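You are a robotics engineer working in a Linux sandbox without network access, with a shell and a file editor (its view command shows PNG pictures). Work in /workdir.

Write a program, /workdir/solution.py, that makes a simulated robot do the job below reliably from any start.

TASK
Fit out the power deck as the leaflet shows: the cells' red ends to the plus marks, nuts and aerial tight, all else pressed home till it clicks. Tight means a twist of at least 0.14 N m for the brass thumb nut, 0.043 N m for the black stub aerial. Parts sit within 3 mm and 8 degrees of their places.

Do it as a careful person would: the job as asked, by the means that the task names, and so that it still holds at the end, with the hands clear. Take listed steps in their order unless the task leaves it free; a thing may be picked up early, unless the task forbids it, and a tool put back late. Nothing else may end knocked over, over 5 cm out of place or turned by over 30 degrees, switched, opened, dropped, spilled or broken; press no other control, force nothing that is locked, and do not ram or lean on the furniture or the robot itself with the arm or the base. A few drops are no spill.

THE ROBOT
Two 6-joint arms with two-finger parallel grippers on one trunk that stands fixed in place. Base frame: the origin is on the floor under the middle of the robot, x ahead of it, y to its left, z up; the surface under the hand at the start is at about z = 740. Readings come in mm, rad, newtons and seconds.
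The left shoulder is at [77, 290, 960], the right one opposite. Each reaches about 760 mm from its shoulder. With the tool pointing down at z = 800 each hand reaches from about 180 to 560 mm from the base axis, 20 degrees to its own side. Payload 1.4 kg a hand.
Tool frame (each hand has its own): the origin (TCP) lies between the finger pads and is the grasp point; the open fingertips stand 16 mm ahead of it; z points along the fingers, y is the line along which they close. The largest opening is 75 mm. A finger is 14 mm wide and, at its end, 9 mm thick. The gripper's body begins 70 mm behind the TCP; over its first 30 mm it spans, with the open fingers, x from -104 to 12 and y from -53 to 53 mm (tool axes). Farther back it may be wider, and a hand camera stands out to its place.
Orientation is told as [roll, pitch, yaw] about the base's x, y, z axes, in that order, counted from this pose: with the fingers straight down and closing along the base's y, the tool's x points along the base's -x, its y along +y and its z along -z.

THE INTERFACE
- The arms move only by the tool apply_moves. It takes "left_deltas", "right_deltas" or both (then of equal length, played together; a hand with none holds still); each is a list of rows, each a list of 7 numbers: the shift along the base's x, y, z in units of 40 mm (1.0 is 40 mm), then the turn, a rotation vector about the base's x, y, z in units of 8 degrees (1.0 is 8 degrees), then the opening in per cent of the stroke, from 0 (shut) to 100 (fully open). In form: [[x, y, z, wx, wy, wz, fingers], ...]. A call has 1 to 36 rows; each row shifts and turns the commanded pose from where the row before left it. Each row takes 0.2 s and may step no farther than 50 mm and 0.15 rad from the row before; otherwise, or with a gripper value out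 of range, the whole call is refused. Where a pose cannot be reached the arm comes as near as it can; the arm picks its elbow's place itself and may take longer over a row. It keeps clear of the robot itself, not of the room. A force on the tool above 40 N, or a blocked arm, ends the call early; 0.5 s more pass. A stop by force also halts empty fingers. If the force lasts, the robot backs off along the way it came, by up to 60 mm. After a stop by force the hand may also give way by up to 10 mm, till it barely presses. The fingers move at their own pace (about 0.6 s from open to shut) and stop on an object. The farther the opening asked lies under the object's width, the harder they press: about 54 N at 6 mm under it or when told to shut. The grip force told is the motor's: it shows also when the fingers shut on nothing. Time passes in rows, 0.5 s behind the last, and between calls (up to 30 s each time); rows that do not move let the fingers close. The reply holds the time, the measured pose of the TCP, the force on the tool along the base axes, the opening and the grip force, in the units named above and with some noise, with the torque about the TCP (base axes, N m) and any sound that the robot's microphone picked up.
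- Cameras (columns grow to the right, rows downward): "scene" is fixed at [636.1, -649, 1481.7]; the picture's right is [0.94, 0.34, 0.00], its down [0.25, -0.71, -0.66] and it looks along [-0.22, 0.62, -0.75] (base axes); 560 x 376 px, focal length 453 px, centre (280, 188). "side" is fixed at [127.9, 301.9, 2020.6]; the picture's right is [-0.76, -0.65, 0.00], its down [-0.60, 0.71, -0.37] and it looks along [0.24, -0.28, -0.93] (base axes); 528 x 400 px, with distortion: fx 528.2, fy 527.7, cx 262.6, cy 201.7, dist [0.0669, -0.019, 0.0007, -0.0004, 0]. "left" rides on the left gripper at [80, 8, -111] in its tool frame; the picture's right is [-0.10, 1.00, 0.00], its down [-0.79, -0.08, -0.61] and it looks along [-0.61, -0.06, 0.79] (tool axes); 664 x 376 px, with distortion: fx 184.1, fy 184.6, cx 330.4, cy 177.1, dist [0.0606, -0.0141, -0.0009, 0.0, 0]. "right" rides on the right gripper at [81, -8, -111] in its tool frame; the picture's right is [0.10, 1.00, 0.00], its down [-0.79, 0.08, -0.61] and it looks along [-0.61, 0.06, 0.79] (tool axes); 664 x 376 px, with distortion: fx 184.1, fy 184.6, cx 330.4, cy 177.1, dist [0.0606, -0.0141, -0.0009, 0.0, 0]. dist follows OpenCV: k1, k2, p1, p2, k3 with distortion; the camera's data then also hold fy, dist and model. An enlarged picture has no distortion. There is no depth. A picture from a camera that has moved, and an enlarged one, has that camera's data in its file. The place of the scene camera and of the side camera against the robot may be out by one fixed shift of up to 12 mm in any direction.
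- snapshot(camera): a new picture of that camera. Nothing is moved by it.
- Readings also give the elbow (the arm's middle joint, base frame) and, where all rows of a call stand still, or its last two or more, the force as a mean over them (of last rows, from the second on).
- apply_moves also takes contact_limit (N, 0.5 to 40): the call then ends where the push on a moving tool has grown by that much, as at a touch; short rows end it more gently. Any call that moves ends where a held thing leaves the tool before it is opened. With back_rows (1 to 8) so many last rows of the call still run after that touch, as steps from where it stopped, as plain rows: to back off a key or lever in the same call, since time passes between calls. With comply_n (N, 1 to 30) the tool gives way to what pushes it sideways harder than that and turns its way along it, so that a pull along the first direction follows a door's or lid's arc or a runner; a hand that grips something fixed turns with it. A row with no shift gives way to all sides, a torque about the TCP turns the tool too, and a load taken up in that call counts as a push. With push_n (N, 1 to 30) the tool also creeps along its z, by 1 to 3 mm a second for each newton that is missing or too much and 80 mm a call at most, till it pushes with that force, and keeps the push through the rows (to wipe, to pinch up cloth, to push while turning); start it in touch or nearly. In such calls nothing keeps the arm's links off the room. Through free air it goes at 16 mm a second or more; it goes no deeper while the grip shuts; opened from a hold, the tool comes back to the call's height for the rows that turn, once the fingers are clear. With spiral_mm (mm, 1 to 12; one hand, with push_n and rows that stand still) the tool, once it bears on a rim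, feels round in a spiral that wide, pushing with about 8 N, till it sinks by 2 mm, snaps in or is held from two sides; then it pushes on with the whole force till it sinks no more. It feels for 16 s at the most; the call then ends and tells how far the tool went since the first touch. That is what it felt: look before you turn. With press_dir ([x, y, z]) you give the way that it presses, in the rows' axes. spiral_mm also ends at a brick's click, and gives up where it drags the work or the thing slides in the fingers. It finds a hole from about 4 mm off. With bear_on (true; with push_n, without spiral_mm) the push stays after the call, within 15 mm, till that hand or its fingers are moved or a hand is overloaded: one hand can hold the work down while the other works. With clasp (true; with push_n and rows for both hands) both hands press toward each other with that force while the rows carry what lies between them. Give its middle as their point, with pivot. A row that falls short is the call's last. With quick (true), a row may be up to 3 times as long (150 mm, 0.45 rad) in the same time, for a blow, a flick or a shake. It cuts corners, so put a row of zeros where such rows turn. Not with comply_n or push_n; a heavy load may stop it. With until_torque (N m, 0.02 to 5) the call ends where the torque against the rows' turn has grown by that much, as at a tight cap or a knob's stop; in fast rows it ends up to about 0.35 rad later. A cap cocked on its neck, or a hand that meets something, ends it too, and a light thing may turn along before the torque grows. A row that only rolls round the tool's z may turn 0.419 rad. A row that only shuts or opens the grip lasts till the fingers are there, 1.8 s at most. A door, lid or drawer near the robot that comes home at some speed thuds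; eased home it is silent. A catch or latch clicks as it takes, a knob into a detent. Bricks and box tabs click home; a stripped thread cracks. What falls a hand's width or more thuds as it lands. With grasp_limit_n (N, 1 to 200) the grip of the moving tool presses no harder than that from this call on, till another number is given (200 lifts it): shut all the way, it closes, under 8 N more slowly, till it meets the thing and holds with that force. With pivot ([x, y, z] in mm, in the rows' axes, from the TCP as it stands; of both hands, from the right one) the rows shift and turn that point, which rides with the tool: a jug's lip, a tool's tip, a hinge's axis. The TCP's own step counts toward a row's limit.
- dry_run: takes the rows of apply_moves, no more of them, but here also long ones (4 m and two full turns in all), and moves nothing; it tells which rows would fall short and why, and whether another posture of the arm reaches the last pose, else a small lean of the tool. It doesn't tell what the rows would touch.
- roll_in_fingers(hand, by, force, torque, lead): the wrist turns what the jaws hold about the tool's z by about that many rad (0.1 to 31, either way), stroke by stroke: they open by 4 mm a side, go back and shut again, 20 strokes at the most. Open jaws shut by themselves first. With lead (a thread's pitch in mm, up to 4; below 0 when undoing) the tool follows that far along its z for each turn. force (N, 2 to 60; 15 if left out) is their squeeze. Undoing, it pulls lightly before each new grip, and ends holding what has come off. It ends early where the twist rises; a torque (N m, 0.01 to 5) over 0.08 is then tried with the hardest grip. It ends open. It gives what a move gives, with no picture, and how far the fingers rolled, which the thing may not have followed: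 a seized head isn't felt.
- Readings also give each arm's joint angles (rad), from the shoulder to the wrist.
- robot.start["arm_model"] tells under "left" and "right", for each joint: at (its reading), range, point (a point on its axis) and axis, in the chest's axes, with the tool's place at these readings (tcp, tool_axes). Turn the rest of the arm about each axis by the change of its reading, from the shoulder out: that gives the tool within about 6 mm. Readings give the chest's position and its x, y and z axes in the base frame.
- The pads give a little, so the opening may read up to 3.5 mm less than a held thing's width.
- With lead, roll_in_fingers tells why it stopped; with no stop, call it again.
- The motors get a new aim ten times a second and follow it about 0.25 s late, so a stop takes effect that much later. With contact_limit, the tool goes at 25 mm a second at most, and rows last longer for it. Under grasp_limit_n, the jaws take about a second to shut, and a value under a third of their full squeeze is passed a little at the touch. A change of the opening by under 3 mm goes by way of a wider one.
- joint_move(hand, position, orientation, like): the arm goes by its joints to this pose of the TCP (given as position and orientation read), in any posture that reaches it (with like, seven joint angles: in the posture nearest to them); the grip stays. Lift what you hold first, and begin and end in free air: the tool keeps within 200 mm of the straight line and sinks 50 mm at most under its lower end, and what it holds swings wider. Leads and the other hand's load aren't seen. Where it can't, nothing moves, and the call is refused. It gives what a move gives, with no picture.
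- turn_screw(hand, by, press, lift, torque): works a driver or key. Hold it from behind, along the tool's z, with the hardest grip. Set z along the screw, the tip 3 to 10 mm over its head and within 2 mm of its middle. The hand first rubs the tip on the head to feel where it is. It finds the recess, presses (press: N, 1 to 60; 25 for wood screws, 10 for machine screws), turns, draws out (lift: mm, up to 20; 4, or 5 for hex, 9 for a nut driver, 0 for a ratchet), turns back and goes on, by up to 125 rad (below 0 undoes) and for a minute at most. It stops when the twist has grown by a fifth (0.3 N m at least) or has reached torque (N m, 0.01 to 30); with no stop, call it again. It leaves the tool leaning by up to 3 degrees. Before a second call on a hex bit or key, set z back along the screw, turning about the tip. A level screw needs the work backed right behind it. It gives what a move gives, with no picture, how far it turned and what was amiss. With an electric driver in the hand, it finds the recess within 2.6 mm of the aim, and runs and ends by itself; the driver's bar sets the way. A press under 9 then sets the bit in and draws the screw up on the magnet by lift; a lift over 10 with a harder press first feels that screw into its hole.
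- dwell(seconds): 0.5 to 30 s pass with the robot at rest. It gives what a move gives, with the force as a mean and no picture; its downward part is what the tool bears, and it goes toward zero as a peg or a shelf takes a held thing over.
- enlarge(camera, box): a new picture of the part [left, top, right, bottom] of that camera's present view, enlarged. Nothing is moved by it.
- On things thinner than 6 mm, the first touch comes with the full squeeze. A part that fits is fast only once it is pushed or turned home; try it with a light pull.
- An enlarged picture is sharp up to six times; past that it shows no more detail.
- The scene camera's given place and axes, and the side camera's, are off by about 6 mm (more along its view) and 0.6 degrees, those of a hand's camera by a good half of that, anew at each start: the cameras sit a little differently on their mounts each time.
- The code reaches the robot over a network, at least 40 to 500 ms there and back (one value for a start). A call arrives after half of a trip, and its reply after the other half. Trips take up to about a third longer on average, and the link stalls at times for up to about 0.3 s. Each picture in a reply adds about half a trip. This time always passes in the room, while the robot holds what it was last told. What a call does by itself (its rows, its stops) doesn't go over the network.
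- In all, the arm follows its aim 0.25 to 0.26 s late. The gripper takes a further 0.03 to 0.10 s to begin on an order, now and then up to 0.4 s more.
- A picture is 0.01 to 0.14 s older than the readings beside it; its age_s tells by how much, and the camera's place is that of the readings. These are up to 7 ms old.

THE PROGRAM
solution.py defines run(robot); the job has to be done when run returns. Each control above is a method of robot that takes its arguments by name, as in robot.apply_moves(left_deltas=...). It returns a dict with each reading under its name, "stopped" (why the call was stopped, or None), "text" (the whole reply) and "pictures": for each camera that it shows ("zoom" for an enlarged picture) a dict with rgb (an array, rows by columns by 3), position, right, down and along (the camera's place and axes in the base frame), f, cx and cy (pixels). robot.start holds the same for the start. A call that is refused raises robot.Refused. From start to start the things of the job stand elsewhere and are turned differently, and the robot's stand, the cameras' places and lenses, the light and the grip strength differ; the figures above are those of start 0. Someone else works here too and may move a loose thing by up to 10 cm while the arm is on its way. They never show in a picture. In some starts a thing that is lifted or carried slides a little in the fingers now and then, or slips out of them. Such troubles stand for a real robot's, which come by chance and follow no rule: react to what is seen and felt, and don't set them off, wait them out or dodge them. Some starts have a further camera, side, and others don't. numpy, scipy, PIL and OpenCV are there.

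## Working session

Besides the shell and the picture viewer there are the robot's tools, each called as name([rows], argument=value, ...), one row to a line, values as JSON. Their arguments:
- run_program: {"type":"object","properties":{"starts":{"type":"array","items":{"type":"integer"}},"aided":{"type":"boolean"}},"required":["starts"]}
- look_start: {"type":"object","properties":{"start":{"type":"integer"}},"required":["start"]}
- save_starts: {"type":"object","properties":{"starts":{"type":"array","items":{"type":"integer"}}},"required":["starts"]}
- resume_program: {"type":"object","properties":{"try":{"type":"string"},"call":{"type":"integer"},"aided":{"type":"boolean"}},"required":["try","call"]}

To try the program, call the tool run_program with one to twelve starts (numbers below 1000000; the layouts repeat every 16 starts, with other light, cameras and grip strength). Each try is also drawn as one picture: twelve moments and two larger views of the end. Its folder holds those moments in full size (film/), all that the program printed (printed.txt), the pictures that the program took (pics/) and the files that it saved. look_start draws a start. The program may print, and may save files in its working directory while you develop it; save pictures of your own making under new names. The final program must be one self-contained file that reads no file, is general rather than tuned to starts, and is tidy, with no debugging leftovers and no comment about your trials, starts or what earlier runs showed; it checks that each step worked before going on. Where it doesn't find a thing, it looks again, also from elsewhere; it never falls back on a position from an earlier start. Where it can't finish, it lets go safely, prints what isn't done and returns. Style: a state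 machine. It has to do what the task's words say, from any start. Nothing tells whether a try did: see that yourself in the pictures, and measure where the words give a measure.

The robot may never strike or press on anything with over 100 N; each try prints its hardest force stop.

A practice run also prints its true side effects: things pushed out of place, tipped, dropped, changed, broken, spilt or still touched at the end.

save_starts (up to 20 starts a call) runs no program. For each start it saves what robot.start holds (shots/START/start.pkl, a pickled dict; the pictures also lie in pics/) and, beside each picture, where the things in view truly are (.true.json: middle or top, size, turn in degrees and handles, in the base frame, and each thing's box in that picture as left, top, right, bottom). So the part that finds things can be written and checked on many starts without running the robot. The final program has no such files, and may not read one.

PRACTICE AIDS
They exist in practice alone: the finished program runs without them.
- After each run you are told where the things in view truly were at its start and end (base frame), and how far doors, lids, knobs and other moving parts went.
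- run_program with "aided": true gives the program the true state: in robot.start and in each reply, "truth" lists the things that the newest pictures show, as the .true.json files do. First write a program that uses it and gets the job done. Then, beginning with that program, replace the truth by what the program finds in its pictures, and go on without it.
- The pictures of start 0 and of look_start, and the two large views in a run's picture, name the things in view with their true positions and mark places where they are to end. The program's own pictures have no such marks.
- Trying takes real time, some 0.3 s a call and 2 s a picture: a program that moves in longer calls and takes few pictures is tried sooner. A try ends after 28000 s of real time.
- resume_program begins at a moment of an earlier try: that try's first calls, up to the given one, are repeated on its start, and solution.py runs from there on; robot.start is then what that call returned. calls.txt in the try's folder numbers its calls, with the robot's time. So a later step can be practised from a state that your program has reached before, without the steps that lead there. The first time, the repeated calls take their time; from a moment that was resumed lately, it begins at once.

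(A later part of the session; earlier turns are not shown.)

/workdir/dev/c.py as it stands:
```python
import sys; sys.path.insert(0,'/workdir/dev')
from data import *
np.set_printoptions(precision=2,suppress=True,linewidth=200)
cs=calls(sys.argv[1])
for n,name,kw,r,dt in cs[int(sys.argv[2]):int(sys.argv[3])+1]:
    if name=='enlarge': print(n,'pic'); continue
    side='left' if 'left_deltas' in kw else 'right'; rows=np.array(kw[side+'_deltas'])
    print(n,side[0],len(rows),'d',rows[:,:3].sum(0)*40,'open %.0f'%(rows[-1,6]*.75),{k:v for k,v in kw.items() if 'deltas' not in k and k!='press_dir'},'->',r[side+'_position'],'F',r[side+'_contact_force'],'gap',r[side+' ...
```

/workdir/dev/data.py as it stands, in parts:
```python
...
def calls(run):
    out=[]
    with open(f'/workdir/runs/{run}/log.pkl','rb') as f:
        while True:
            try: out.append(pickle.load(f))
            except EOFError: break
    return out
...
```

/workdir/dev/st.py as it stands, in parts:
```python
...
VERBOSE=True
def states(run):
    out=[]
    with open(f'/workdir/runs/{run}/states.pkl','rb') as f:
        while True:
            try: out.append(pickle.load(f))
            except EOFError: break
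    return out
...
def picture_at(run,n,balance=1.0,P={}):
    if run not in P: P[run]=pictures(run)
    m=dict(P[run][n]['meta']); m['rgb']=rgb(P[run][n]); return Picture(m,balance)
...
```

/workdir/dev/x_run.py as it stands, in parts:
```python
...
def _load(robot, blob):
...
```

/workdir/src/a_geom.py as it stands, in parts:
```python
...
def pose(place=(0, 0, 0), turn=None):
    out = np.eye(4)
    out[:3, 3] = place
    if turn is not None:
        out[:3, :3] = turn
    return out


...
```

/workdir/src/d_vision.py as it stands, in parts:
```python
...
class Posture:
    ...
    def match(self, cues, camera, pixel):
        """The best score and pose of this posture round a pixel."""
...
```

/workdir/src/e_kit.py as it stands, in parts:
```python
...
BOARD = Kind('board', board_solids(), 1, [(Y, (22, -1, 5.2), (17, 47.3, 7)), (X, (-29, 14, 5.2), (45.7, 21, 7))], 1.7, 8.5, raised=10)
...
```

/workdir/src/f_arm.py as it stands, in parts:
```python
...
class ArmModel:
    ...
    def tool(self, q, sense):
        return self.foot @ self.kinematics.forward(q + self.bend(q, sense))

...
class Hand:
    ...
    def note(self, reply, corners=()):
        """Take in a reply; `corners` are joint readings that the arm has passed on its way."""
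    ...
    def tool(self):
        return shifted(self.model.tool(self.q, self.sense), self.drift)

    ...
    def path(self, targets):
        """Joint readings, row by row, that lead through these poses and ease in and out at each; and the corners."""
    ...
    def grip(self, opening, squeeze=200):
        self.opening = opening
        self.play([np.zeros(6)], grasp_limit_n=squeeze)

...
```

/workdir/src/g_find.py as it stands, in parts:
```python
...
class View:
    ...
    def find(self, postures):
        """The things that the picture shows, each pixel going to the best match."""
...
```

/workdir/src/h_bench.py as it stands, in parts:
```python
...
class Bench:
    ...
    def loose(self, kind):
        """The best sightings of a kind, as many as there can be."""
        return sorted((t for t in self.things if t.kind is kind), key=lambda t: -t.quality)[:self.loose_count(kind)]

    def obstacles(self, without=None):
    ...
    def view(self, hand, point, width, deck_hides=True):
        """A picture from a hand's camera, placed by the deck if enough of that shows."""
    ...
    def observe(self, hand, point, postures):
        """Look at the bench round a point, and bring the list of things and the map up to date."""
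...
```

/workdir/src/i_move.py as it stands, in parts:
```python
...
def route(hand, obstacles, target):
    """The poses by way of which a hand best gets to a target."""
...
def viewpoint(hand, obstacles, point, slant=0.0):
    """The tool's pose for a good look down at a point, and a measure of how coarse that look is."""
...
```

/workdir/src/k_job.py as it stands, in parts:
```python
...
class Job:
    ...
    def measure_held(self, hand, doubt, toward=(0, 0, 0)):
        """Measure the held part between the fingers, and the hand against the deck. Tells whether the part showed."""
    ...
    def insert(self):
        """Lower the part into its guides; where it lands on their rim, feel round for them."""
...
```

```bash
cd /workdir
for r in 64 73 76 78; do n=$(grep -m1 "fell short" runs/018_start$r/dbg.txt | cut -d' ' -f1); echo == $r $n; python3 dev/c.py 018_start$r $((n-2)) $((n+2)) | cut -c1-200; done
python3 - <<'E'
import sys; sys.path.insert(0,'/workdir/dev')
from data import *
cs=calls('018_start65')
print(cs[387][3]['text'][:900]); print(cs[389][3]['text'][:900])
E
```

```text
== 64 661
659 pic
660 l 2 d [0.32 0.07 0.46] open 43 {} -> [222.3, 428.9, 1003.5] F [-0.7, -0.7, -1.2] gap 43.0 0.1  
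661 r 19 d [-112.16 -323.74  143.54] open 21 {} -> [235.7, -417.5, 999.1] F [1.2, -0.4, 1.6] gap 20.3 0.2  
662 r 16 d [129.57 245.19 -76.55] open 12 {} -> [363.2, -173.5, 923.3] F [-2.9, -2.1, 0.5] gap 12.1 0.2  
663 r 10 d [61.14 77.2  51.57] open 12 {} -> [425.0, -95.8, 973.9] F [-0.4, -0.9, -1.8] gap 12.1 0.1  
== 73 430
428 r 21 d [ 40.87 338.13 -93.54] open 12 {} -> [269.6, -95.3, 909.6] F [-0.1, 0.8, 0.1] gap 11.7 0.2  
429 pic
430 r 16 d [-281.27  200.39   16.93] open 12 {} -> [17.6, 101.6, 923.1] F [-0.9, 1.2, 0.0] gap 11.7 0.0  
431 r 5 d [30.08 -4.91 22.24] open 12 {} -> [48.3, 97.4, 946.7] F [0.3, -1.1, -0.3] gap 11.7 0.0  
432 r 32 d [ 488.74 -516.18   -6.66] open 12 {} -> [503.7, -158.2, 938.5] F [-3.4, -1.3, -1.6] gap 11.7 0.0  
== 76 578
576 pic
577 l 36 d [ 3.5  -1.32 -0.17] open 21 {} -> [339.7, 203.2, 851.1] F [1.1, 0.0, -0.5] gap 21.1 0.1  
578 l 1 d [ 0.18  0.2  -0.  ] open 21 {} -> [340.3, 204.4, 851.2] F [-0.6, -1.2, -0.4] gap 21.1 0.1  
579 l 3 d [-10.97  -4.3   21.34] open 21 {} -> [340.4, 204.4, 851.2] F [-1.1, 0.4, 0.9] gap 21.1 0.1  
580 pic
== 78 451
449 r 11 d [241.67  50.05  29.14] open 12 {} -> [476.9, -128.5, 935.0] F [-0.3, 0.6, 0.4] gap 11.7 0.0  
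450 pic
451 r 23 d [-461.24   93.68  -24.13] open 12 {} -> [46.9, -16.6, 910.8] F [-0.2, 2.5, 0.5] gap 11.7 0.0  
452 r 32 d [ 206.21 -390.41   92.79] open 12 {} -> [253.0, -404.7, 1003.2] F [0.9, 0.1, 0.6] gap 11.7 0.2  
453 l 16 d [ 304.51 -144.5   -45.95] open 12 {} -> [505.0, 278.7, 958.9] F [0.0, 0.4, -0.3] gap 11.4 0.1  
t: 910.9
left_position: [219.6, 415.8, 1000.4]
left_orientation: [-0.042, 0.054, 0.51]
left_contact_force: [0.9, 0.8, -0.3]
left_wrist_torque: [0.01, 0.0, 0.01]
left_finger_gap: 12.3
left_grip_force: 0.2
left_joint angles: [-0.63, -0.063, 0.0, 1.817, 1.447, 1.536, -0.12]
left_elbow: [64.7, 300.8, 1224.2]
right_position: [21.4, 93.1, 931.4]
right_orientation: [0.0, -0.059, 2.246]
right_contact_force: [-0.5, -2.9, -0.8]
right_wrist_torque: [0.03, 0.02, -0.02]
right_finger_gap: 11.5
right_grip_force: 0.2
right_joint angles: [1.712, 0.595, 0.0, 1.236, 1.26, 1.541, -0.532]
right_elbow: [37.0, -133.0, 1176.6]
right hand out of reach, approached as far as the arm can: row 23 (row 23: the arm would meet the robot's body; short by 8.0 mm and 0.0 rad)
right joints allow a turn about the tool's z of: [1.047, 0.0]
chest position: [-0.1, -0.2, 960.1]
chest axes: [[1.0, 0.0, 0.0], [0.0, 1.0, 0.0], [0.
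t: 914.6
left_position: [219.6, 415.8, 1000.4]
left_orientation: [-0.042, 0.054, 0.51]
left_contact_force: [0.3, 0.0, 0.1]
left_wrist_torque: [0.04, 0.03, 0.03]
left_finger_gap: 12.3
left_grip_force: 0.1
left_joint angles: [-0.63, -0.065, 0.0, 1.817, 1.447, 1.536, -0.12]
left_elbow: [64.7, 300.8, 1224.2]
right_position: [30.7, 40.4, 956.7]
right_orientation: [0.002, -0.056, 2.238]
right_contact_force: [-1.1, 3.9, 0.7]
right_wrist_torque: [0.05, 0.02, -0.06]
right_finger_gap: 11.5
right_grip_force: 0.1
right_joint angles: [1.707, 0.37, 0.0, 1.47, 1.255, 1.541, -0.531]
right_elbow: [42.9, -185.5, 1206.2]
right hand out of reach, approached as far as the arm can: row 1 (row 1: the arm would meet the robot's body; short by 46.0 mm and 0.017 rad)
right joints allow a turn about the tool's z of: [1.396, 0.0]
chest position: [-0.1, -0.2, 960.1]
chest axes: [[1.0, 0.0, 0.0], [0.0, 1.0, 0.0], [0.
```

```bash
cd /workdir; python3 - <<'E'
import sys,os; sys.path.insert(0,'/workdir/dev')
from data import *
import collections
for run in sorted(r for r in os.listdir('runs') if r.startswith('018')):
    cs=calls(run); out=[]
    for n,name,kw,r,dt in cs[1:]:
        for l in r.get('text','').split('\n'):
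            if 'out of reach' in l or 'fell' in l or 'short' in l: out.append((n,l[:6]+l[l.find('('):][:110]))
    print(run,len(out),out[:2])
cs=calls('018_start76')
for n in (575,577,578,579): 
    r=cs[n][3]; print(n,r.get('left_joint angles'),r.get('left_orientation'),r['stopped'],[ (k,v) for k,v in r.items() if 'allow' in k or 'reach' in k])
cs=calls('018_start64')
for n in (657,658,660,661): 
    r=cs[n][3]; print(n,r.get('right_joint angles'),r.get('right_position'),r.get('right_orientation'),r['stopped'],[ (k,v) for k,v in r.items() if 'allow' in k or 'reach' in k])
E
sed -n '/^57[0-9] /p' runs/018_start76/dbg.txt | cut -c1-200 | head; sed -n '/^6[56][0-9] /p' runs/018_start64/dbg.txt | cut -c1-200 | head -20
```

```text
018_start64 2 [(622, 'right (row 6: joint 6 at its end (1 is at the shoulder); short by 1.0 mm and 0.14 rad)'), (623, 'right (row 1: joint 6 at its end (1 is at the shoulder); short by 1.0 mm and 0.14 rad)')]
018_start65 8 [(12, "left h(row 17: the arm would meet the robot's body; short by 5.0 mm and 0.017 rad)"), (387, "right (row 23: the arm would meet the robot's body; short by 8.0 mm and 0.0 rad)")]
018_start66 0 []
018_start67 0 []
018_start68 0 []
018_start69 0 []
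018_start70 0 []
018_start72 0 []
018_start73 99 [(430, "right (row 14: the arm would meet the robot's body; short by 15.0 mm and 0.035 rad)"), (432, 'right (row 20: joint 4 at its end (1 is at the shoulder); short by 10.0 mm and 0.035 rad)')]
018_start76 4 [(541, 'left h(row 5: joint 6 at its end (1 is at the shoulder); short by 1.0 mm and 0.07 rad)'), (542, 'left h(row 1: joint 6 at its end (1 is at the shoulder); short by 1.0 mm and 0.14 rad)')]
018_start77 1 [(356, "right (row 18: the arm would meet the robot's body; short by 4.0 mm and 0.017 rad)")]
018_start78 1 [(451, "right (row 19: the arm would meet the robot's body; short by 6.0 mm and 0.017 rad)")]
575 [0.382, 0.316, 0.0, 1.981, 0.803, 1.566, -0.66] [0.022, -0.037, -1.042] None [("left joints allow a turn about the tool's z of", [1.396, -2.793])]
577 [0.188, 0.124, 0.0, 2.238, 0.759, 1.548, 2.054] [-0.007, 0.03, 1.864] None [('left hand out of reach, approached as far as the arm can', 'row 30 (row 30: joint 6 at its end (1 is at the shoulder); short by 2.0 mm and 0.07 rad)'), ("left joints allow a turn about the tool's z of", [4.363, 0.0])]
578 [0.182, 0.127, 0.0, 2.232, 0.766, 1.545, 2.054] [-0.002, 0.03, 1.871] None [("left joints allow a turn about the tool's z of", [4.363, 0.0])]
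579 [0.182, 0.127, 0.0, 2.232, 0.766, 1.545, 2.054] [-0.002, 0.03, 1.871] None [('left hand out of reach, approached as far as the arm can', 'row 1 (row 1: joint 6 at its end (1 is at the shoulder); short by 6.0 mm and 0.035 rad)'), ("left joints allow a turn about the tool's z of", [4.363, 0.0])]
657 [0.489, 0.581, 0.0, 1.861, 0.688, 1.504, 1.033] [345.5, -92.8, 794.0] [0.046, 0.051, -0.543] None [("right joints allow a turn about the tool's z of", [0.873, -3.142])]
658 [0.473, 0.487, 0.0, 1.738, 0.922, 1.485, 1.018] [348.4, -94.7, 855.2] [0.04, 0.075, -0.543] None [("right joints allow a turn about the tool's z of", [1.047, -3.142])]
660 [0.473, 0.485, 0.0, 1.742, 0.92, 1.485, 1.018] [347.9, -94.8, 855.4] [0.042, 0.075, -0.543] None [("left joints allow a turn about the tool's z of", [2.094, -2.269])]
661 [-0.539, -0.087, 0.0, 1.829, 1.391, 1.524, -0.431] [235.7, -417.5, 999.1] [0.038, -0.028, -0.108] None [("right joints allow a turn about the tool's z of", [2.618, -1.571])]
570   over lag 0.5002 T [0.  0.  0.3] F [ 1.4 -0.5  0.7] 
571   over lag 0.5129 T [0.01 0.   0.26] F [ 1.5 -0.7 -0.2] 
572   over lag 0.5410 T [0.01 0.03 0.34] F [ 1.5 -0.9  1.4] 
576 sight left score 0.80 1129 [-0.26  0.52  0.04] [-0.01 -0.01  0.16]
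576   result aerial 0.8 [-0.15  0.45  2.68] [-1.18 -0.65 -0.21] True
576 route left [0]
578 TROUBLE Blocked('the arm fell short')
650   over lag 0.4256 T [0.01 0.01 0.34] F [ 0.4  0.4 -0.8] 
651   over lag 0.4308 T [0.03 0.03 0.37] F [ 0.4 -0.7 -1.7] 
652   over lag 0.4349 T [ 0.03 -0.03  0.33] F [ 3.5  1.7 -0.9] 
653   over lag 0.4470 T [0.04 0.01 0.29] F [ 1.1 -0.6  0.4] 
654   over lag 0.4635 T [-0.02 -0.03  0.37] F [1.5 0.8 0. ] 
655   over lag 0.4718 T [-0.04  0.01  0.39] F [1.1 0.3 0.7] 
659 sight right score 0.80 1061 [ 1.57 -0.72 -1.16] [-0.   -0.46  0.02]
659   result aerial 0.76 [0.17 0.14 1.42] [-0.06 -0.02  0.21] True
659 == choose  t 1675.0 cpu 396
659 TIME
659 route left [0]
660 route right [0]
661 TROUBLE Blocked('the arm fell short')
661 route right [0]
662 TROUBLE Blocked('the arm fell short')
662 route right [0]
663 TROUBLE Blocked('the arm fell short')
663 == choose  t 1692.7 cpu 398
663 TIME
663 route left [0]
```

```bash
cd /workdir; grep -E "stroke|tighten|over|said|result|first|span|TROUBLE" runs/018_start76/dbg.txt | sed 's/  */ /g' | cut -c1-130 | awk 'NR<=95'
```

```text
126 result board 0.72 [-0.14 -0.25 0.17] [-0.23 -0.23 0. ] True
149 span 30 15
152 first [ 0.98 -0.48 0.59] [ 3.5 -0.8 -0.6] [0.03 0.07 0.02]
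156 result thumb nut 0.72 [0.03 0.03 4.02] [ 0.47 -0.01 0.14] False
162 stroke 0 27 lag 0.0026 T [0. 0.09 0.01] F [ 2.6 -1.3 -1. ] [ 0.05 0.34 -0.75] 21.0
166 stroke 1 27 lag 0.0076 T [-0.04 -0.05 0.05] F [ 2. 0.4 -0.6] [-0.27 -0.58 0.51] 21.1
170 stroke 2 27 lag 0.0072 T [0.05 0.1 0.01] F [ 1.9 -0.2 -0.2] [-0.54 0.14 0.44] 21.1
174 stroke 3 27 lag 0.0092 T [-0.04 0.02 0.05] F [ 1.8 -0.4 0. ] [-0.64 -0.34 0.17] 21.4
178 stroke 4 27 lag 0.0060 T [-0.07 -0.05 0.02] F [ 2.3 -0.2 -0.1] [-0.51 -0.46 1.51] 21.4
182 stroke 5 27 lag 0.0074 T [0. 0.03 0. ] F [ 1.9 -0.6 -0.8] [-0.46 0.32 0.94] 20.7
186 stroke 6 27 lag 0.0060 T [0.06 0.14 0. ] F [ 2.8 -2.3 0.9] [0.31 0.49 1.75] 20.9
190 stroke 7 27 lag 0.0040 T [0.14 0.11 0.03] F [ 4.3 -1.8 -0.8] [-0.79 -0.76 1.09] 20.8
194 stroke 8 27 lag 0.0061 T [-0.04 -0.08 0.01] F [ 0.9 -0.7 -0.4] [-0.14 -0.84 1.58] 20.7
198 stroke 9 27 lag 0.0157 T [-0.04 -0.04 0.09] F [-0.4 2.1 -0.4] [ 0.3 -0.09 1.25] 21.2
202 tighten lag 0.0255 0.11 T [-0.04 -0.19 0.26] F [-4.2 0.7 0.4]
203 tighten lag 0.0285 0.12 T [-0.17 -0.14 0.32] F [-3.3 0. -0.2]
204 tighten lag 0.0406 0.19 T [0.09 0.05 0.33] F [ 1. -1.9 -0.1]
205 tighten lag 0.0440 0.21 T [-0.18 -0.16 0.43] F [-3.1 0.8 -0.1]
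206 tighten lag 0.0343 0.16 T [-0.03 -0.01 0.34] F [-1.2 -0.3 0.3]
207 tighten lag 0.0294 0.13 T [0.06 0.01 0.21] F [-1.2 -1. -0.6]
208 tighten lag 0.0451 0.21 T [ 0.01 -0.05 0.37] F [-1.9 0.6 -0.5]
209 tighten lag 0.0568 0.28 T [0.08 0.05 0.44] F [ 2. -0.4 0. ]
213 result thumb nut 0.64 [-0.06 -0.32 0.22] [ 0.21 1.15 -0. ] True
237 span 30 14
240 first [0.13 0.77 0.34] [ 1. -0.8 0.4] [ 0. 0.08 -0.01]
244 result thumb nut 0.58 [ 0.03 -0.02 4.25] [-0.16 0.12 -0.19] False
250 stroke 0 27 lag 0.0032 T [-0.07 0.06 0.06] F [ 1.4 -1.1 0.9] [-0.34 -0.71 1.23] 20.7
254 stroke 1 27 lag 0.0024 T [-0.12 0.04 0.02] F [ 1.1 -0.1 0.6] [-0.52 -1.11 1.1 ] 20.7
258 stroke 2 27 lag 0.0078 T [-0.03 -0.13 0.06] F [-1.2 0.3 1.9] [-0.35 -1.2 0.49] 20.9
262 stroke 3 27 lag 0.0038 T [-0.06 0.03 0.01] F [ 1.6 0.4 -0.1] [-0.01 -0.82 0.52] 20.7
266 stroke 4 27 lag 0.0022 T [-0.06 0.01 0.03] F [ 1.6 -0.6 0.7] [-0.31 -0.74 0.97] 20.9
270 stroke 5 27 lag 0.0028 T [0.06 0.15 0.04] F [ 2.5 -0.7 0.1] [ 0.46 -0. 0.86] 20.9
274 stroke 6 27 lag 0.0032 T [ 0.01 -0.08 0.05] F [ 0.6 -0.9 0.9] [-0.08 -0.4 1.19] 21.1
278 stroke 7 27 lag 0.0029 T [-0.01 0.06 0.01] F [3. 0.5 0.6] [-0.18 -0.53 0.77] 20.7
282 stroke 8 27 lag 0.0004 T [-0.02 0.01 0.03] F [2.1 0.7 0.8] [-0.28 -1.12 0.79] 20.7
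286 stroke 9 27 lag 0.0061 T [-0.06 0.04 0.07] F [ 1. -0.3 -0.7] [-0.15 -0.56 0.18] 21.4
290 stroke 10 27 lag 0.0120 T [-0.06 -0.02 0.06] F [ 1.2 -0.2 1.2] [ 0.05 -0.41 0.55] 21.5
294 stroke 11 27 lag 0.0130 T [-0.03 0. 0.08] F [1.9 0. 1.1] [-0.45 -0.08 0.59] 21.5
298 tighten lag 0.0312 0.15 T [0.03 0.05 0.16] F [-0.8 -1.2 0.2]
299 tighten lag 0.0368 0.19 T [0.07 0.14 0.33] F [-0.1 -2.2 -0.4]
300 tighten lag 0.0344 0.17 T [0.05 0.08 0.25] F [-0.8 -0.7 -0.5]
301 tighten lag 0.0288 0.14 T [-0.01 0.01 0.16] F [-1.3 -0.2 0.2]
302 tighten lag 0.0412 0.21 T [-0.13 -0.19 0.31] F [-3.3 1.8 0.5]
303 tighten lag 0.0467 0.24 T [-0.02 -0.04 0.4 ] F [-2.1 0.4 -0.3]
308 over lag 0.0295 T [0.03 0.16 0.17] F [-0.7 -0.6 0. ] 
309 over lag 0.0522 T [-0.15 -0.18 0.52] F [-3.9 2.2 -0.3] 
310 over lag 0.0571 T [ 0. -0.02 0.5 ] F [-1. 1. -0.6] 
311 over lag 0.0344 T [0. 0.05 0.19] F [-0.2 -0.9 0.3] 
312 over lag 0.0548 T [0.03 0.01 0.47] F [-2.9 -0.2 0.5] 
313 over lag 0.0269 T [-0.19 -0.09 0.17] F [-1.4 2.1 1.1] 
314 over lag 0.0497 T [ 0.09 -0.05 0.49] F [-1.4 0.1 -0.4] 
315 over lag 0.0334 T [ 0.07 -0.04 0.28] F [ 0. 0.7 -0.2] 
316 over lag 0.0487 T [ 0.04 -0.05 0.43] F [0.9 0.9 0.2] 
317 over lag 0.0387 T [-0.01 -0.08 0.32] F [ 1.6 -0.8 -0.6] 
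318 over lag 0.0448 T [0.03 0.03 0.43] F [ 2.1 -0.4 -0.3] 
319 over lag 0.0378 T [-0.07 0.16 0.35] F [ 3.6 -0.5 1.2] 
320 over lag 0.0365 T [-0.03 -0.02 0.37] F [ 1.9 -1.3 0.4] 
324 over lag 0.0536 T [0.1 0.12 0.46] F [ 1.5 -1.7 -0.1] 
325 over lag 0.0387 T [0.04 0.04 0.25] F [-1.1 -0.5 0.1] 
326 over lag 0.0524 T [-0.13 -0.03 0.55] F [1.9 0.9 0.7] 
327 over lag 0.0366 T [-0.04 -0.08 0.29] F [-2.8 -0.4 0.1] 
328 over lag 0.0559 T [-0.14 -0.06 0.57] F [-2.8 2.5 -0.8] 
329 over lag 0.0334 T [-0.13 -0.06 0.24] F [-3.4 0.7 0.4] 
330 over lag 0.0542 T [ 0.13 -0.09 0.48] F [ 0.1 -0.6 0.8] 
331 over lag 0.0303 T [ 0.01 -0.02 0.2 ] F [-1.4 0.9 -0.1] 
332 over lag 0.0553 T [-0.09 0.04 0.51] F [ 1.9 1. -0.8] 
333 over lag 0.0287 T [ 0.03 -0.14 0.17] F [-2.1 0.4 1. ] 
334 over lag 0.0552 T [ 0. -0.01 0.51] F [ 3.7 1.3 -1. ] 
335 over lag 0.0292 T [-0.04 0.02 0.23] F [1.8 0.9 1. ] 
336 over lag 0.0562 T [0.1 0.12 0.46] F [ 3.4 -2. 0.4] 
340 result thumb nut 0.68 [-0.01 0.27 1.04] [-0.74 0.39 -0.25] True
375 result receiver 0.73 [-0.32 0.45 -0.27] [ 0.21 -0.64 0.16] False
379 said snap
389 result receiver 0.56 [ 0.07 0.01 -0.21] [0.09 0.11 0.11] False
403 result receiver 0.62 [0.02 0.26 0.06] [ 0.26 -0.05 0.19] False
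427 said snap
435 result arming link 0.7 [-0.06 0.03 0.25] [0.06 0.28 0.26] True
457 said pop
461 span 30 15
464 first [ 1.35 2.26 -0.08] [ 2. 0.8 -0.6] [-0.01 0. 0.06]
468 result aerial 0.8 [-0.24 -0.1 2.06] [ 1.91 -2.07 0.18] False
475 stroke 0 27 lag 0.0045 T [-0.01 0.08 0.03] F [ 0.7 -1.2 4.2] [-0.22 -0.7 0.14] 12.9
479 stroke 1 27 lag 0.0009 T [-0.05 0.08 -0.01] F [ 1. -0.7 4. ] [-0.74 -1.41 0.6 ] 13.2
483 stroke 2 27 lag -0.0002 T [-0.03 0.03 0.03] F [ 1.4 -1.9 0.4] [-1. -1.22 0.42] 13.1
487 stroke 3 27 lag 0.0018 T [-0.03 0.06 0.02] F [-1.1 0.4 4.8] [-1.19 -1.05 1.02] 13.1
491 stroke 4 27 lag 0.0069 T [-0.01 0.08 0.07] F [ 1.5 -1. 0.4] [-0.62 -1.46 1.13] 13.1
495 stroke 5 27 lag 0.0036 T [0.07 0.03 0.05] F [ 1.3 -1.4 0. ] [-0.83 -1.38 1.73] 13.1
499 stroke 6 27 lag 0.0082 T [0.03 0.02 0.1 ] F [-1.6 -0.7 0.2] [-0.26 -0.92 1.43] 13.6
503 stroke 7 27 lag 0.0048 T [ 0. -0.03 0.09] F [ 2.9 -0.8 -0.1] [-0.91 -1.27 1.51] 13.1
507 stroke 8 27 lag 0.0091 T [0. 0.06 0.12] F [ 2.9 -0.9 0.4] [-0.5 -1.7 1.18] 13.0
511 stroke 9 27 lag 0.0124 T [-0.06 0.08 0.13] F [ 0.1 -0.3 -0.4] [-1.08 -1.72 0.72] 13.1
515 stroke 10 27 lag 0.0067 T [0.03 0. 0.08] F [ 1.2 -0.8 0.3] [-0.65 -1.2 1.61] 13.1
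519 stroke 11 27 lag 0.0080 T [-0.02 0.04 0.11] F [ 1.8 -0.7 0.7] [-1.24 -1.81 1.02] 13.0
523 stroke 12 27 lag 0.0068 T [0.05 0.04 0.15] F [ 1.9 0. -0.9] [-1.4 -2.03 1.31] 13.0
527 stroke 13 27 lag 0.0014 T [0. 0.03 0.11] F [-1.9 0.7 -0.6] [-1.04 -2.19 1.92] 13.4
```

```bash
cd /workdir; python3 dev/sum.py 018_start64 018_start70 018_start66 | cut -c1-700; grep -E "stroke|tighten|said|result|first|span|TROUBLE" runs/018_start70/dbg.txt | sed 's/  */ /g' | cut -c1-125 | awk 'NR>=2 && NR<=44'
```

```text
--- 018_start64 T:a pose is out o*22 
 97 boar L22(2.3) @ 124:=0.65/1.0/T o*2 @*2 180:=0.58/4.4/F s*16 250:=0.6/0.7/F s*2 265:LEFT T:a part slippe 268:=0.79/0.4/F o @ 306:=0.57/4.6/F s*11 356:LEFT T:a part slippe 358:=0.74/0.9/F 365:LEFT T:a part slippe 367:=0.69/0.2/F o 
 369 rece L0(3.6)> o 
 392 rece L15(0.6) @*3 429:r15 @*3 448:r15 @*3 464:r15 @*3 484:GIVEUP(many tries) o 
 489 link R0(0.1) 515:snap @ 521:=0.79/1.0/T o 
 523 aeri R30(3.4)> o 
 547 aeri R0(0.1) @ 577:=0.8/3.8/F s*9 t*2 v*28 659:=0.76/1.4/T TIME T:the arm fell *3 TIME T:the arm fell  TIME T:the arm fell  TIME T:the arm fell  TIME T:the arm fell  TIME T:the arm fell  TIME T:the arm fell  TIME T:the arm fell  TIME T:the arm fell  TIME T:the arm fell  TIME T:the arm fell  TIME T:the arm fell  TIME T:the arm fell  TIME T:the arm fell  TIME T:the arm fell  TIME T:the arm fell  TIME T:the arm fell  TIME T:the arm fell  TIME T:the arm fell  TIME T:the arm fell  TIME T:the arm fell  TIME T:the arm fell  TIME T:the arm fell  TIME T:the arm fell  709:GIVEUP(the arm fell short)
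--- 018_start70 T:a pose is out o*9 
 63 boar L15(1.4) @ 92:=0.71/0.9/T o*3 @ 133:=0.61/3.3/F s*11 t*4 190:=0.73/1.2/T o*26 @ 311:=0.6/3.3/F s*10 t*4 v*10 375:LEFT T:a part slippe 377:=0.93/1.9/F s*15 445:=0.69/-0.9/F o 
 447 rece R15(5.0) 471:snap @ 478:=0.82/0.8/T o 
 480 link R0(0.1) 497:snap @ 504:=0.84/1.1/T o 
 506 aeri R0(0.1) @ 534:=0.19/-9.3/F o*18 TIME
--- 018_start66 T:the arm fell  o*11 
 70 boar L0(0.5) @ 102:=0.72/4.4/T 121:push 124:=0.74/4.7/F 144:push 147:=0.72/4.9/F 170:push 173:=0.72/-0.2/F o @ 204:=0.65/3.7/F s*16 274:=0.66/0.3/F s*14 t*5 346:=0.74/0.4/T o @ 382:=0.65/6.1/F T:a pose is out 384:=0.75/6.1/F T:a pose is out 386:=0.66/5.8/F T:a pose is out 388:=0.65/6.2/F T:a pose is out 390:=0.68/4.6/F 390:GIVEUP(the thumb nut would ) o 
 392 rece L0(2.2) @*3 419:r1 428:snap @ 435:=0.82/1.5/T o 
 438 link R0(0.1) @ 458:snap @*2 463:r2 @*3 484:pop 484:r1 492:snap @*3 500:r1 @*3 516:pop 516:r3> o 527:GIVEUP(many tries) o 
 529 aeri R15(3.4)> o 
 535 aeri R30(3.4)> T:a pose is out o 
 540 aeri L45(3.5)> o 
 565 aeri L0(0.1) @*3 594:r1 @*2 608:pop @ 611:r1 @ 635:=0.77/3.6/F s*16 706:=0.79/1.8/F s*16 778:=0.79/1.8/F s*16 849:=0.81/2.4/F s*16 921:=0.85/3.1/F 921:GIVEUP(the aerial would not) TIME
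92 result board 0.71 [ 1.1 -0.88 0.92] [-0.11 -0.12 -0.38] True
126 span 30 14
129 first [-0.34 0.46 0.24] [ 0.4 -0.3 -0.9] [ 0.06 -0.03 0.03]
133 result thumb nut 0.61 [ 0.41 -0.12 3.27] [ 0.38 -0.37 0.01] False
139 stroke 0 28 lag 0.0108 T [ 0.05 -0.14 0.06] F [-0.8 -0.3 -0.6] [ 0.35 -0.94 0.13] 20.9
143 stroke 1 28 lag 0.0063 T [-0.03 0.08 0.02] F [1. 0.7 3.3] [-0.11 -1.33 -0.29] 20.9
147 stroke 2 28 lag 0.0066 T [-0.08 -0.05 0. ] F [ 1.3 -0.2 0.3] [ 0.38 -1.23 -0.08] 21.1
151 stroke 3 28 lag 0.0099 T [-0.06 -0.06 0.07] F [1. 0. 1.9] [ 0.85 -0.9 -0.08] 20.7
155 stroke 4 28 lag 0.0064 T [ 0.04 -0.08 0.07] F [ 2. -0.5 -0.4] [ 0.69 -1.52 -0.03] 21.0
159 stroke 5 28 lag 0.0096 T [ 0.01 -0.07 0.01] F [ 0.8 0.2 -1.4] [ 0.24 -1.21 -0.54] 21.1
163 stroke 6 28 lag 0.0153 T [-0.01 -0.08 0.01] F [-0.1 0.6 0.6] [ 0.56 -0.73 -0.62] 21.2
167 stroke 7 28 lag 0.0136 T [-0.04 -0.12 0.02] F [ 0.5 1.3 -0.9] [ 0.5 -0.76 -0.68] 20.7
171 stroke 8 28 lag 0.0088 T [-0.07 -0.05 0.02] F [-1. 0. 3.] [ 0.35 -0.54 -0.62] 20.7
175 stroke 9 28 lag 0.0192 T [-0.04 -0.05 0.07] F [1.3 0.1 1.1] [ 1.3 0.29 -0.34] 21.6
179 stroke 10 28 lag 0.0233 T [ 0. -0.03 0.08] F [-0.1 0. 0.4] [ 1.48 0.22 -0.3 ] 21.4
183 tighten lag 0.0286 0.1 T [ 0.05 -0.13 0.18] F [-0.3 -1.7 1.1]
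184 tighten lag 0.0351 0.14 T [-0.03 -0.04 0.26] F [-1.6 -0.7 0.4]
185 tighten lag 0.0431 0.18 T [ 0.04 -0.09 0.28] F [-2.3 -1.5 0.5]
186 tighten lag 0.0505 0.22 T [-0.08 -0.03 0.32] F [-0.9 0.3 0.4]
190 result thumb nut 0.73 [0.27 0.06 1.18] [0.04 0.13 0.09] True
304 span 30 17
307 first [-0.59 1.05 1.22] [ 1.5 1.3 -0.2] [-0.03 0.07 0.02]
311 result thumb nut 0.6 [-0.15 0.44 3.32] [0.19 0.6 0.06] False
317 stroke 0 28 lag 0.0045 T [-0.11 -0.07 0.04] F [0.2 0. 4.9] [ 0.35 -0.06 -0.52] 20.9
321 stroke 1 28 lag 0.0044 T [-0.04 -0.12 0.06] F [0.2 0.7 2.7] [ 0.24 -0.18 -0.62] 20.8
325 stroke 2 28 lag 0.0059 T [-0.03 -0.07 0.01] F [-1.8 -0.5 4.5] [ 0.24 -0.86 -0.63] 20.9
329 stroke 3 28 lag 0.0071 T [-0.04 -0.11 0.02] F [ 0.8 -0.6 3.3] [ 0.43 -0.93 -0.66] 20.8
333 stroke 4 28 lag 0.0049 T [ 0.02 -0.09 0.03] F [-2.7 -1.2 1. ] [ 0.25 -0.43 -0.71] 20.9
337 stroke 5 28 lag 0.0066 T [0.05 0.01 0.04] F [-1.3 -0.4 -0.7] [ 0.24 -0.7 -1.04] 20.7
341 stroke 6 28 lag 0.0087 T [-0.01 -0.11 0.04] F [0.5 1.2 0.1] [ 0.17 -0.59 -0.78] 21.3
345 stroke 7 28 lag 0.0104 T [-0.01 0.11 0. ] F [1. 1.7 0.5] [ 0.25 -0.46 -0.83] 21.0
349 stroke 8 28 lag 0.0084 T [-0.03 -0.03 0.05] F [1.4 1.7 0.1] [ 0.11 -0.75 -1.1 ] 20.9
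353 stroke 9 28 lag 0.0208 T [ 0.02 -0.03 0.17] F [ 1.4 -0.1 -0.6] [ 0.21 0.12 -0.34] 21.2
357 tighten lag 0.0249 0.1 T [ 0.08 -0.14 0.17] F [ 0.1 -0.6 0.8]
358 tighten lag 0.0343 0.15 T [-0.13 0.01 0.34] F [ 1.3 0.9 -0.3]
359 tighten lag 0.0385 0.18 T [ 0.12 -0.17 0.42] F [-1.8 -3.1 1. ]
360 tighten lag 0.0492 0.23 T [ 0.06 -0.08 0.48] F [-2.7 -2.2 1. ]
375 said stopped in row 2 (right hand): the held thing left the tool; the commanded pose is now the 
375 TROUBLE Dropped('a part slipped out of the fingers')
377 result thumb nut 0.93 [-0.2 -0.22 1.87] [-0.97 -0.6 0.14] False
385 stroke 0 30 lag 0.0147 T [ 0.03 -0.05 0.08] F [ 2.2 0.4 -0.5] [-0.53 0.72 1.43] 21.4
389 stroke 1 30 lag 0.0140 T [ 0.06 -0.06 0.1 ] F [-1.5 -0.2 -1.4] [0.18 0.61 1.58] 21.1
393 stroke 2 30 lag 0.0179 T [ 0.01 -0.03 0.11] F [-1.1 -1.4 -0.1] [-0.32 1.33 1.62] 21.4
```

```bash
cd /workdir; cat > dev/sb.py <<'E'
import sys; sys.path.insert(0,'/workdir/dev')
from data import *
for run in sys.argv[1:]:
    cs=calls(run); out=[]
    for l in open(f'/workdir/runs/{run}/dbg.txt'):
        m=re.match(r'(\d+) +(stroke \d|tighten|over|result|TROUBLE)',l)
        if not m: continue
        n=int(m[1])
        if m[2] in('result',): out.append('\n'+' '.join(l.split()[:4])); continue
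        if m[2]=='TROUBLE': continue
        if n+1>=len(cs): continue
        kw=cs[n][2]; side='left' if 'left_deltas' in kw else 'right'; a=cs[n][3]
        for k in (1,2):
            kw2=cs[n+k][2]
            if side+'_deltas' in kw2 and kw2[side+'_deltas'][0][6]>5 and len(kw2[side+'_deltas'])==1:
                b=cs[n+k][3]; out.append('%s%d/%d'%(m[2][0],1000*round(b[side+'_joint angles'][6]-a[side+'_joint angles'][6],3),100*(a[side+'_wrist_torque'][2]))); break
            if side+'_deltas' in kw2 and abs(kw2[side+'_deltas'][0][5])>0.2: break
    print(run,' '.join(out))
E
python3 dev/sb.py 018_start76 018_start70 018_start64 018_start66 | grep -E "[st]-?[0-9]+/" | cut -c1-260
```

```text
156 result thumb nut s0/1 s-4/5 s-7/1 s-7/5 s-4/2 s-7/0 s-4/0 s-5/3 s-3/1 s-15/9 
244 result thumb nut s-2/6 s-3/2 s-10/6 s-2/1 s0/3 s0/4 s4/5 s-3/1 s4/3 s-6/7 s-10/6 s-10/8 t-33/40 o-28/37 
468 result aerial 0.8 s0/3 s2/-1 s5/3 s0/2 s-1/7 s-2/5 s-5/10 s0/9 s-10/12 s-9/13 s-1/8 s2/11 s-3/15 s-4/11 s-3/8 s-10/17 t-28/36 o-28/34 
133 result thumb nut s-2/6 s0/2 s3/0 s7/7 s-2/7 s3/1 s3/1 s7/2 s-2/2 s0/7 s16/8 
311 result thumb nut s3/4 s2/6 s5/1 s4/2 s0/3 s4/4 s0/4 s1/0 s5/5 s14/17 t34/48 
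377 result thumb nut s2/8 s12/10 s11/11 s3/4 s7/12 s1/9 s16/10 s10/7 s9/1 s-2/7 s11/13 s4/6 s7/6 s14/9 s-4/11 
180 result thumb nut s7/4 s2/5 s0/4 s5/4 s3/4 s4/6 s7/-1 s4/1 s5/4 s-2/8 s3/10 s9/10 s1/7 s5/5 s2/2 s2/4 
250 result thumb nut s-2/2 s7/0 
306 result thumb nut s0/7 s0/6 s2/-3 s-5/0 s-9/1 s0/-1 s-7/5 s-5/6 s0/1 s-7/1 s-3/14 
577 result aerial 0.8 s7/1 s7/3 s0/5 s10/5 s0/9 s11/9 s7/9 s16/7 s16/12 t26/40 o26/34 
204 result thumb nut s2/4 s-4/3 s2/3 s-5/4 s-5/8 s1/3 s0/5 s1/1 s-1/3 s-6/4 s-4/10 s0/4 s-11/7 s-11/6 s-12/6 s6/5 
274 result thumb nut s-16/4 s-2/12 s-11/11 s-12/6 s-14/6 s-11/9 s-11/8 s-13/12 s-9/9 s-10/10 s-1/8 s-8/16 s-5/12 s-10/9 
635 result aerial 0.77 s-7/3 s-9/3 s1/2 s-7/4 s-11/11 s-5/12 s-4/5 s-4/3 s2/7 s-12/9 s0/6 s-8/5 s-14/12 s2/14 s-3/7 s-7/9 
706 result aerial 0.79 s-2/6 s-11/12 s-13/10 s-14/11 s-16/6 s-7/8 s-7/11 s-4/8 s-2/8 s-10/8 s-14/8 s0/6 s-9/14 s-13/9 s-2/12 s-24/5 
778 result aerial 0.79 s-3/10 s-1/8 s-12/12 s-3/10 s-7/9 s-4/6 s-9/6 s-11/8 s-14/10 s-9/11 s-15/13 s-13/13 s-10/13 s-12/10 s-2/6 s-27/11 
849 result aerial 0.81 s0/8 s-4/11 s-6/6 s-2/10 s-16/15 s-2/12 s-16/7 s-2/10 s-2/14 s-2/8 s0/8 s-14/11 s-2/9 s-4/12 s-3/9 s-16/12 
```

```bash
cd /workdir
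cat > dev/prof.py <<'E'
exec(open('/workdir/dev/st.py').read()); VERBOSE=False
import time,cProfile,pstats
def timed(name,f,prof=0):
    t=time.process_time(); w=time.time()
    if prof:
        p=cProfile.Profile(); r=p.runcall(f); pstats.Stats(p).sort_stats('tottime').print_stats(prof)
    else: r=f()
    print('%-22s cpu %.2f wall %.2f'%(name,time.process_time()-t,time.time()-w)); return r
run='018_start72'; S=states(run); cs=calls(run)
def at(name,kind):
    s=[s for s in S if s[1]==name and s[2]==kind][0]; job=_load(None,s[3])[0]; return job,s[0]
def feed(job,n,h=None):
    k=n+1
    while cs[k][1]!='enlarge':
        for x in job.hands: x.note(cs[k][3])
        k+=1
    h=[x for x in job.hands if x.side==cs[k][2]['camera']][0]; p=picture_at(run,k,h.balance); h.look=lambda *a:p
    return h
if __name__=='__main__':
    job,n=at('choose',None); h=feed(job,n)
    for i in range(2): timed('observe',lambda:job.bench.observe(h,job.bench.loose(BOARD)[0].middle,job.postures))
    timed('sight',lambda:job.bench.view(h,None,0))
    for K in ('board','clamp','driver','blue fuse'):
        job,n=at('plan',K)
        for i in range(2): timed('plan '+K,job.plan)
        timed('route',lambda:route(job.move.hand,job.bench.obstacles(),job.move.start@job.move.grasp.tool@pose([0,0,-34])))
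        timed('viewpoint',lambda:viewpoint(job.move.hand,job.bench.obstacles(),job.thing.middle))
    job,n=at('align','driver'); h=feed(job,n); timed('held',lambda:job.measure_held(h,2))
E
python3 dev/prof.py; echo single; OPENBLAS_NUM_THREADS=1 OMP_NUM_THREADS=1 OPENCV_FOR_THREADS_NUM=1 python3 dev/prof.py; python3 -c "import threadpoolctl" ; env | grep -i thread; for r in runs/018*; do echo $r $(grep -c observe $r/dbg.txt) $(grep -c sight $r/dbg.txt) $(grep -c route $r/dbg.txt) $(grep -c plan $r/dbg.txt) $(tail -1 $r/dbg.txt); done
```

```text
observe                cpu 4.60 wall 3.78
observe                cpu 2.78 wall 1.98
sight                  cpu 0.36 wall 0.21
plan board             cpu 2.48 wall 2.38
plan board             cpu 0.47 wall 0.38
route                  cpu 0.14 wall 0.07
viewpoint              cpu 0.05 wall 0.03
plan clamp             cpu 1.47 wall 1.37
plan clamp             cpu 0.30 wall 0.30
route                  cpu 0.05 wall 0.05
viewpoint              cpu 0.03 wall 0.03
plan driver            cpu 5.19 wall 3.57
plan driver            cpu 3.15 wall 1.59
route                  cpu 0.08 wall 0.04
viewpoint              cpu 0.05 wall 0.02
plan blue fuse         cpu 11.15 wall 6.47
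plan blue fuse         cpu 9.99 wall 5.43
route                  cpu 0.13 wall 0.09
viewpoint              cpu 0.03 wall 0.03
held                   cpu 2.43 wall 1.43
single
observe                cpu 3.74 wall 3.74
observe                cpu 2.15 wall 2.15
sight                  cpu 0.21 wall 0.21
plan board             cpu 2.43 wall 2.43
plan board             cpu 0.37 wall 0.37
route                  cpu 0.07 wall 0.07
viewpoint              cpu 0.03 wall 0.03
plan clamp             cpu 1.39 wall 1.39
plan clamp             cpu 0.31 wall 0.31
route                  cpu 0.05 wall 0.05
viewpoint              cpu 0.03 wall 0.03
plan driver            cpu 3.69 wall 3.69
plan driver            cpu 1.67 wall 1.67
route                  cpu 0.04 wall 0.04
viewpoint              cpu 0.03 wall 0.03
plan blue fuse         cpu 6.47 wall 6.47
plan blue fuse         cpu 5.43 wall 5.43
route                  cpu 0.09 wall 0.09
viewpoint              cpu 0.03 wall 0.03
held                   cpu 1.46 wall 1.46
runs/018_start64 30 103 135 12 709 cpu 401.88
runs/018_start65 72 116 233 6 583 cpu 359.81
runs/018_start66 20 112 75 16 924 cpu 541.62
runs/018_start67 51 139 123 25 620 cpu 447.33
runs/018_start68 20 128 95 35 657 cpu 444.39
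runs/018_start69 43 127 110 22 477 cpu 598.16
runs/018_start70 59 118 121 12 579 cpu 433.28
runs/018_start72 89 151 161 17 563 cpu 431.0
runs/018_start73 102 141 236 6 532 cpu 505.49
runs/018_start76 27 86 93 6 605 cpu 282.09
runs/018_start77 75 163 151 27 675 cpu 514.98
runs/018_start78 71 130 192 18 514 cpu 402.47Traceback (most recent call last):
  File "<string>", line 1, in <module>
    import threadpoolctl
ModuleNotFoundError: No module named 'threadpoolctl'
```

```bash
cd /workdir; python3 - <<'E'
import sys,os; sys.path.insert(0,'/workdir/dev')
from data import *
for run in sorted(r for r in os.listdir('runs') if r.startswith(('018','017'))):
    cs=calls(run); p=[c[4] for c in cs if c[1]=='enlarge']; m=[(c[4],len(c[2].get('left_deltas',c[2].get('right_deltas',[])))) for c in cs if c[1]=='apply_moves']; m=np.array(m)
    A=np.linalg.lstsq(np.c_[np.ones(len(m)),m[:,1]],m[:,0],rcond=None)[0]
    t=max(c[3].get('t',0) for c in cs)
    print(run,'pics',len(p),'%.0f s (%.1f med)'%(sum(p),np.median(p)),'moves',len(m),'rows',int(m[:,1].sum()),'%.0f s'%m[:,0].sum(),'per call/row',A.round(2),'sim t',t)
E
nproc; cat /sys/fs/cgroup/cpu.max 2>/dev/null
```

```text
017_start16 pics 168 190 s (1.1 med) moves 432 rows 5106 1576 s per call/row [1.07 0.22] sim t 1844.0
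017_start17 pics 71 85 s (1.2 med) moves 278 rows 2354 915 s per call/row [1.29 0.24] sim t 886.7
017_start19 pics 143 183 s (1.2 med) moves 423 rows 3914 1381 s per call/row [1.34 0.21] sim t 1554.5
017_start22 pics 80 100 s (1.2 med) moves 343 rows 3836 1124 s per call/row [1.24 0.18] sim t 1310.8
018_start64 pics 105 138 s (1.3 med) moves 604 rows 4877 1778 s per call/row [1.09 0.23] sim t 1777.3
018_start65 pics 118 150 s (1.3 med) moves 465 rows 2575 856 s per call/row [1.04 0.15] sim t 1165.7
018_start66 pics 114 171 s (1.5 med) moves 810 rows 7710 2806 s per call/row [1.44 0.21] sim t 2862.9
018_start67 pics 141 193 s (1.3 med) moves 479 rows 2338 1078 s per call/row [1.35 0.19] sim t 1348.7
018_start68 pics 130 188 s (1.4 med) moves 527 rows 2741 1373 s per call/row [1.38 0.24] sim t 1549.1
018_start69 pics 129 175 s (1.3 med) moves 348 rows 2463 1301 s per call/row [1.87 0.26] sim t 1351.9
018_start70 pics 120 154 s (1.3 med) moves 459 rows 4543 1633 s per call/row [1.17 0.24] sim t 1662.8
018_start72 pics 153 199 s (1.3 med) moves 410 rows 2891 1015 s per call/row [1.22 0.18] sim t 1322.2
018_start73 pics 143 176 s (1.2 med) moves 389 rows 4581 997 s per call/row [1.76 0.07] sim t 1285.5
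018_start76 pics 88 120 s (1.3 med) moves 517 rows 4168 1488 s per call/row [1.27 0.2 ] sim t 1535.5
018_start77 pics 165 237 s (1.4 med) moves 510 rows 3075 1366 s per call/row [1.41 0.21] sim t 1601.2
018_start78 pics 132 180 s (1.3 med) moves 382 rows 2763 952 s per call/row [1.16 0.18] sim t 1306.0
2
```

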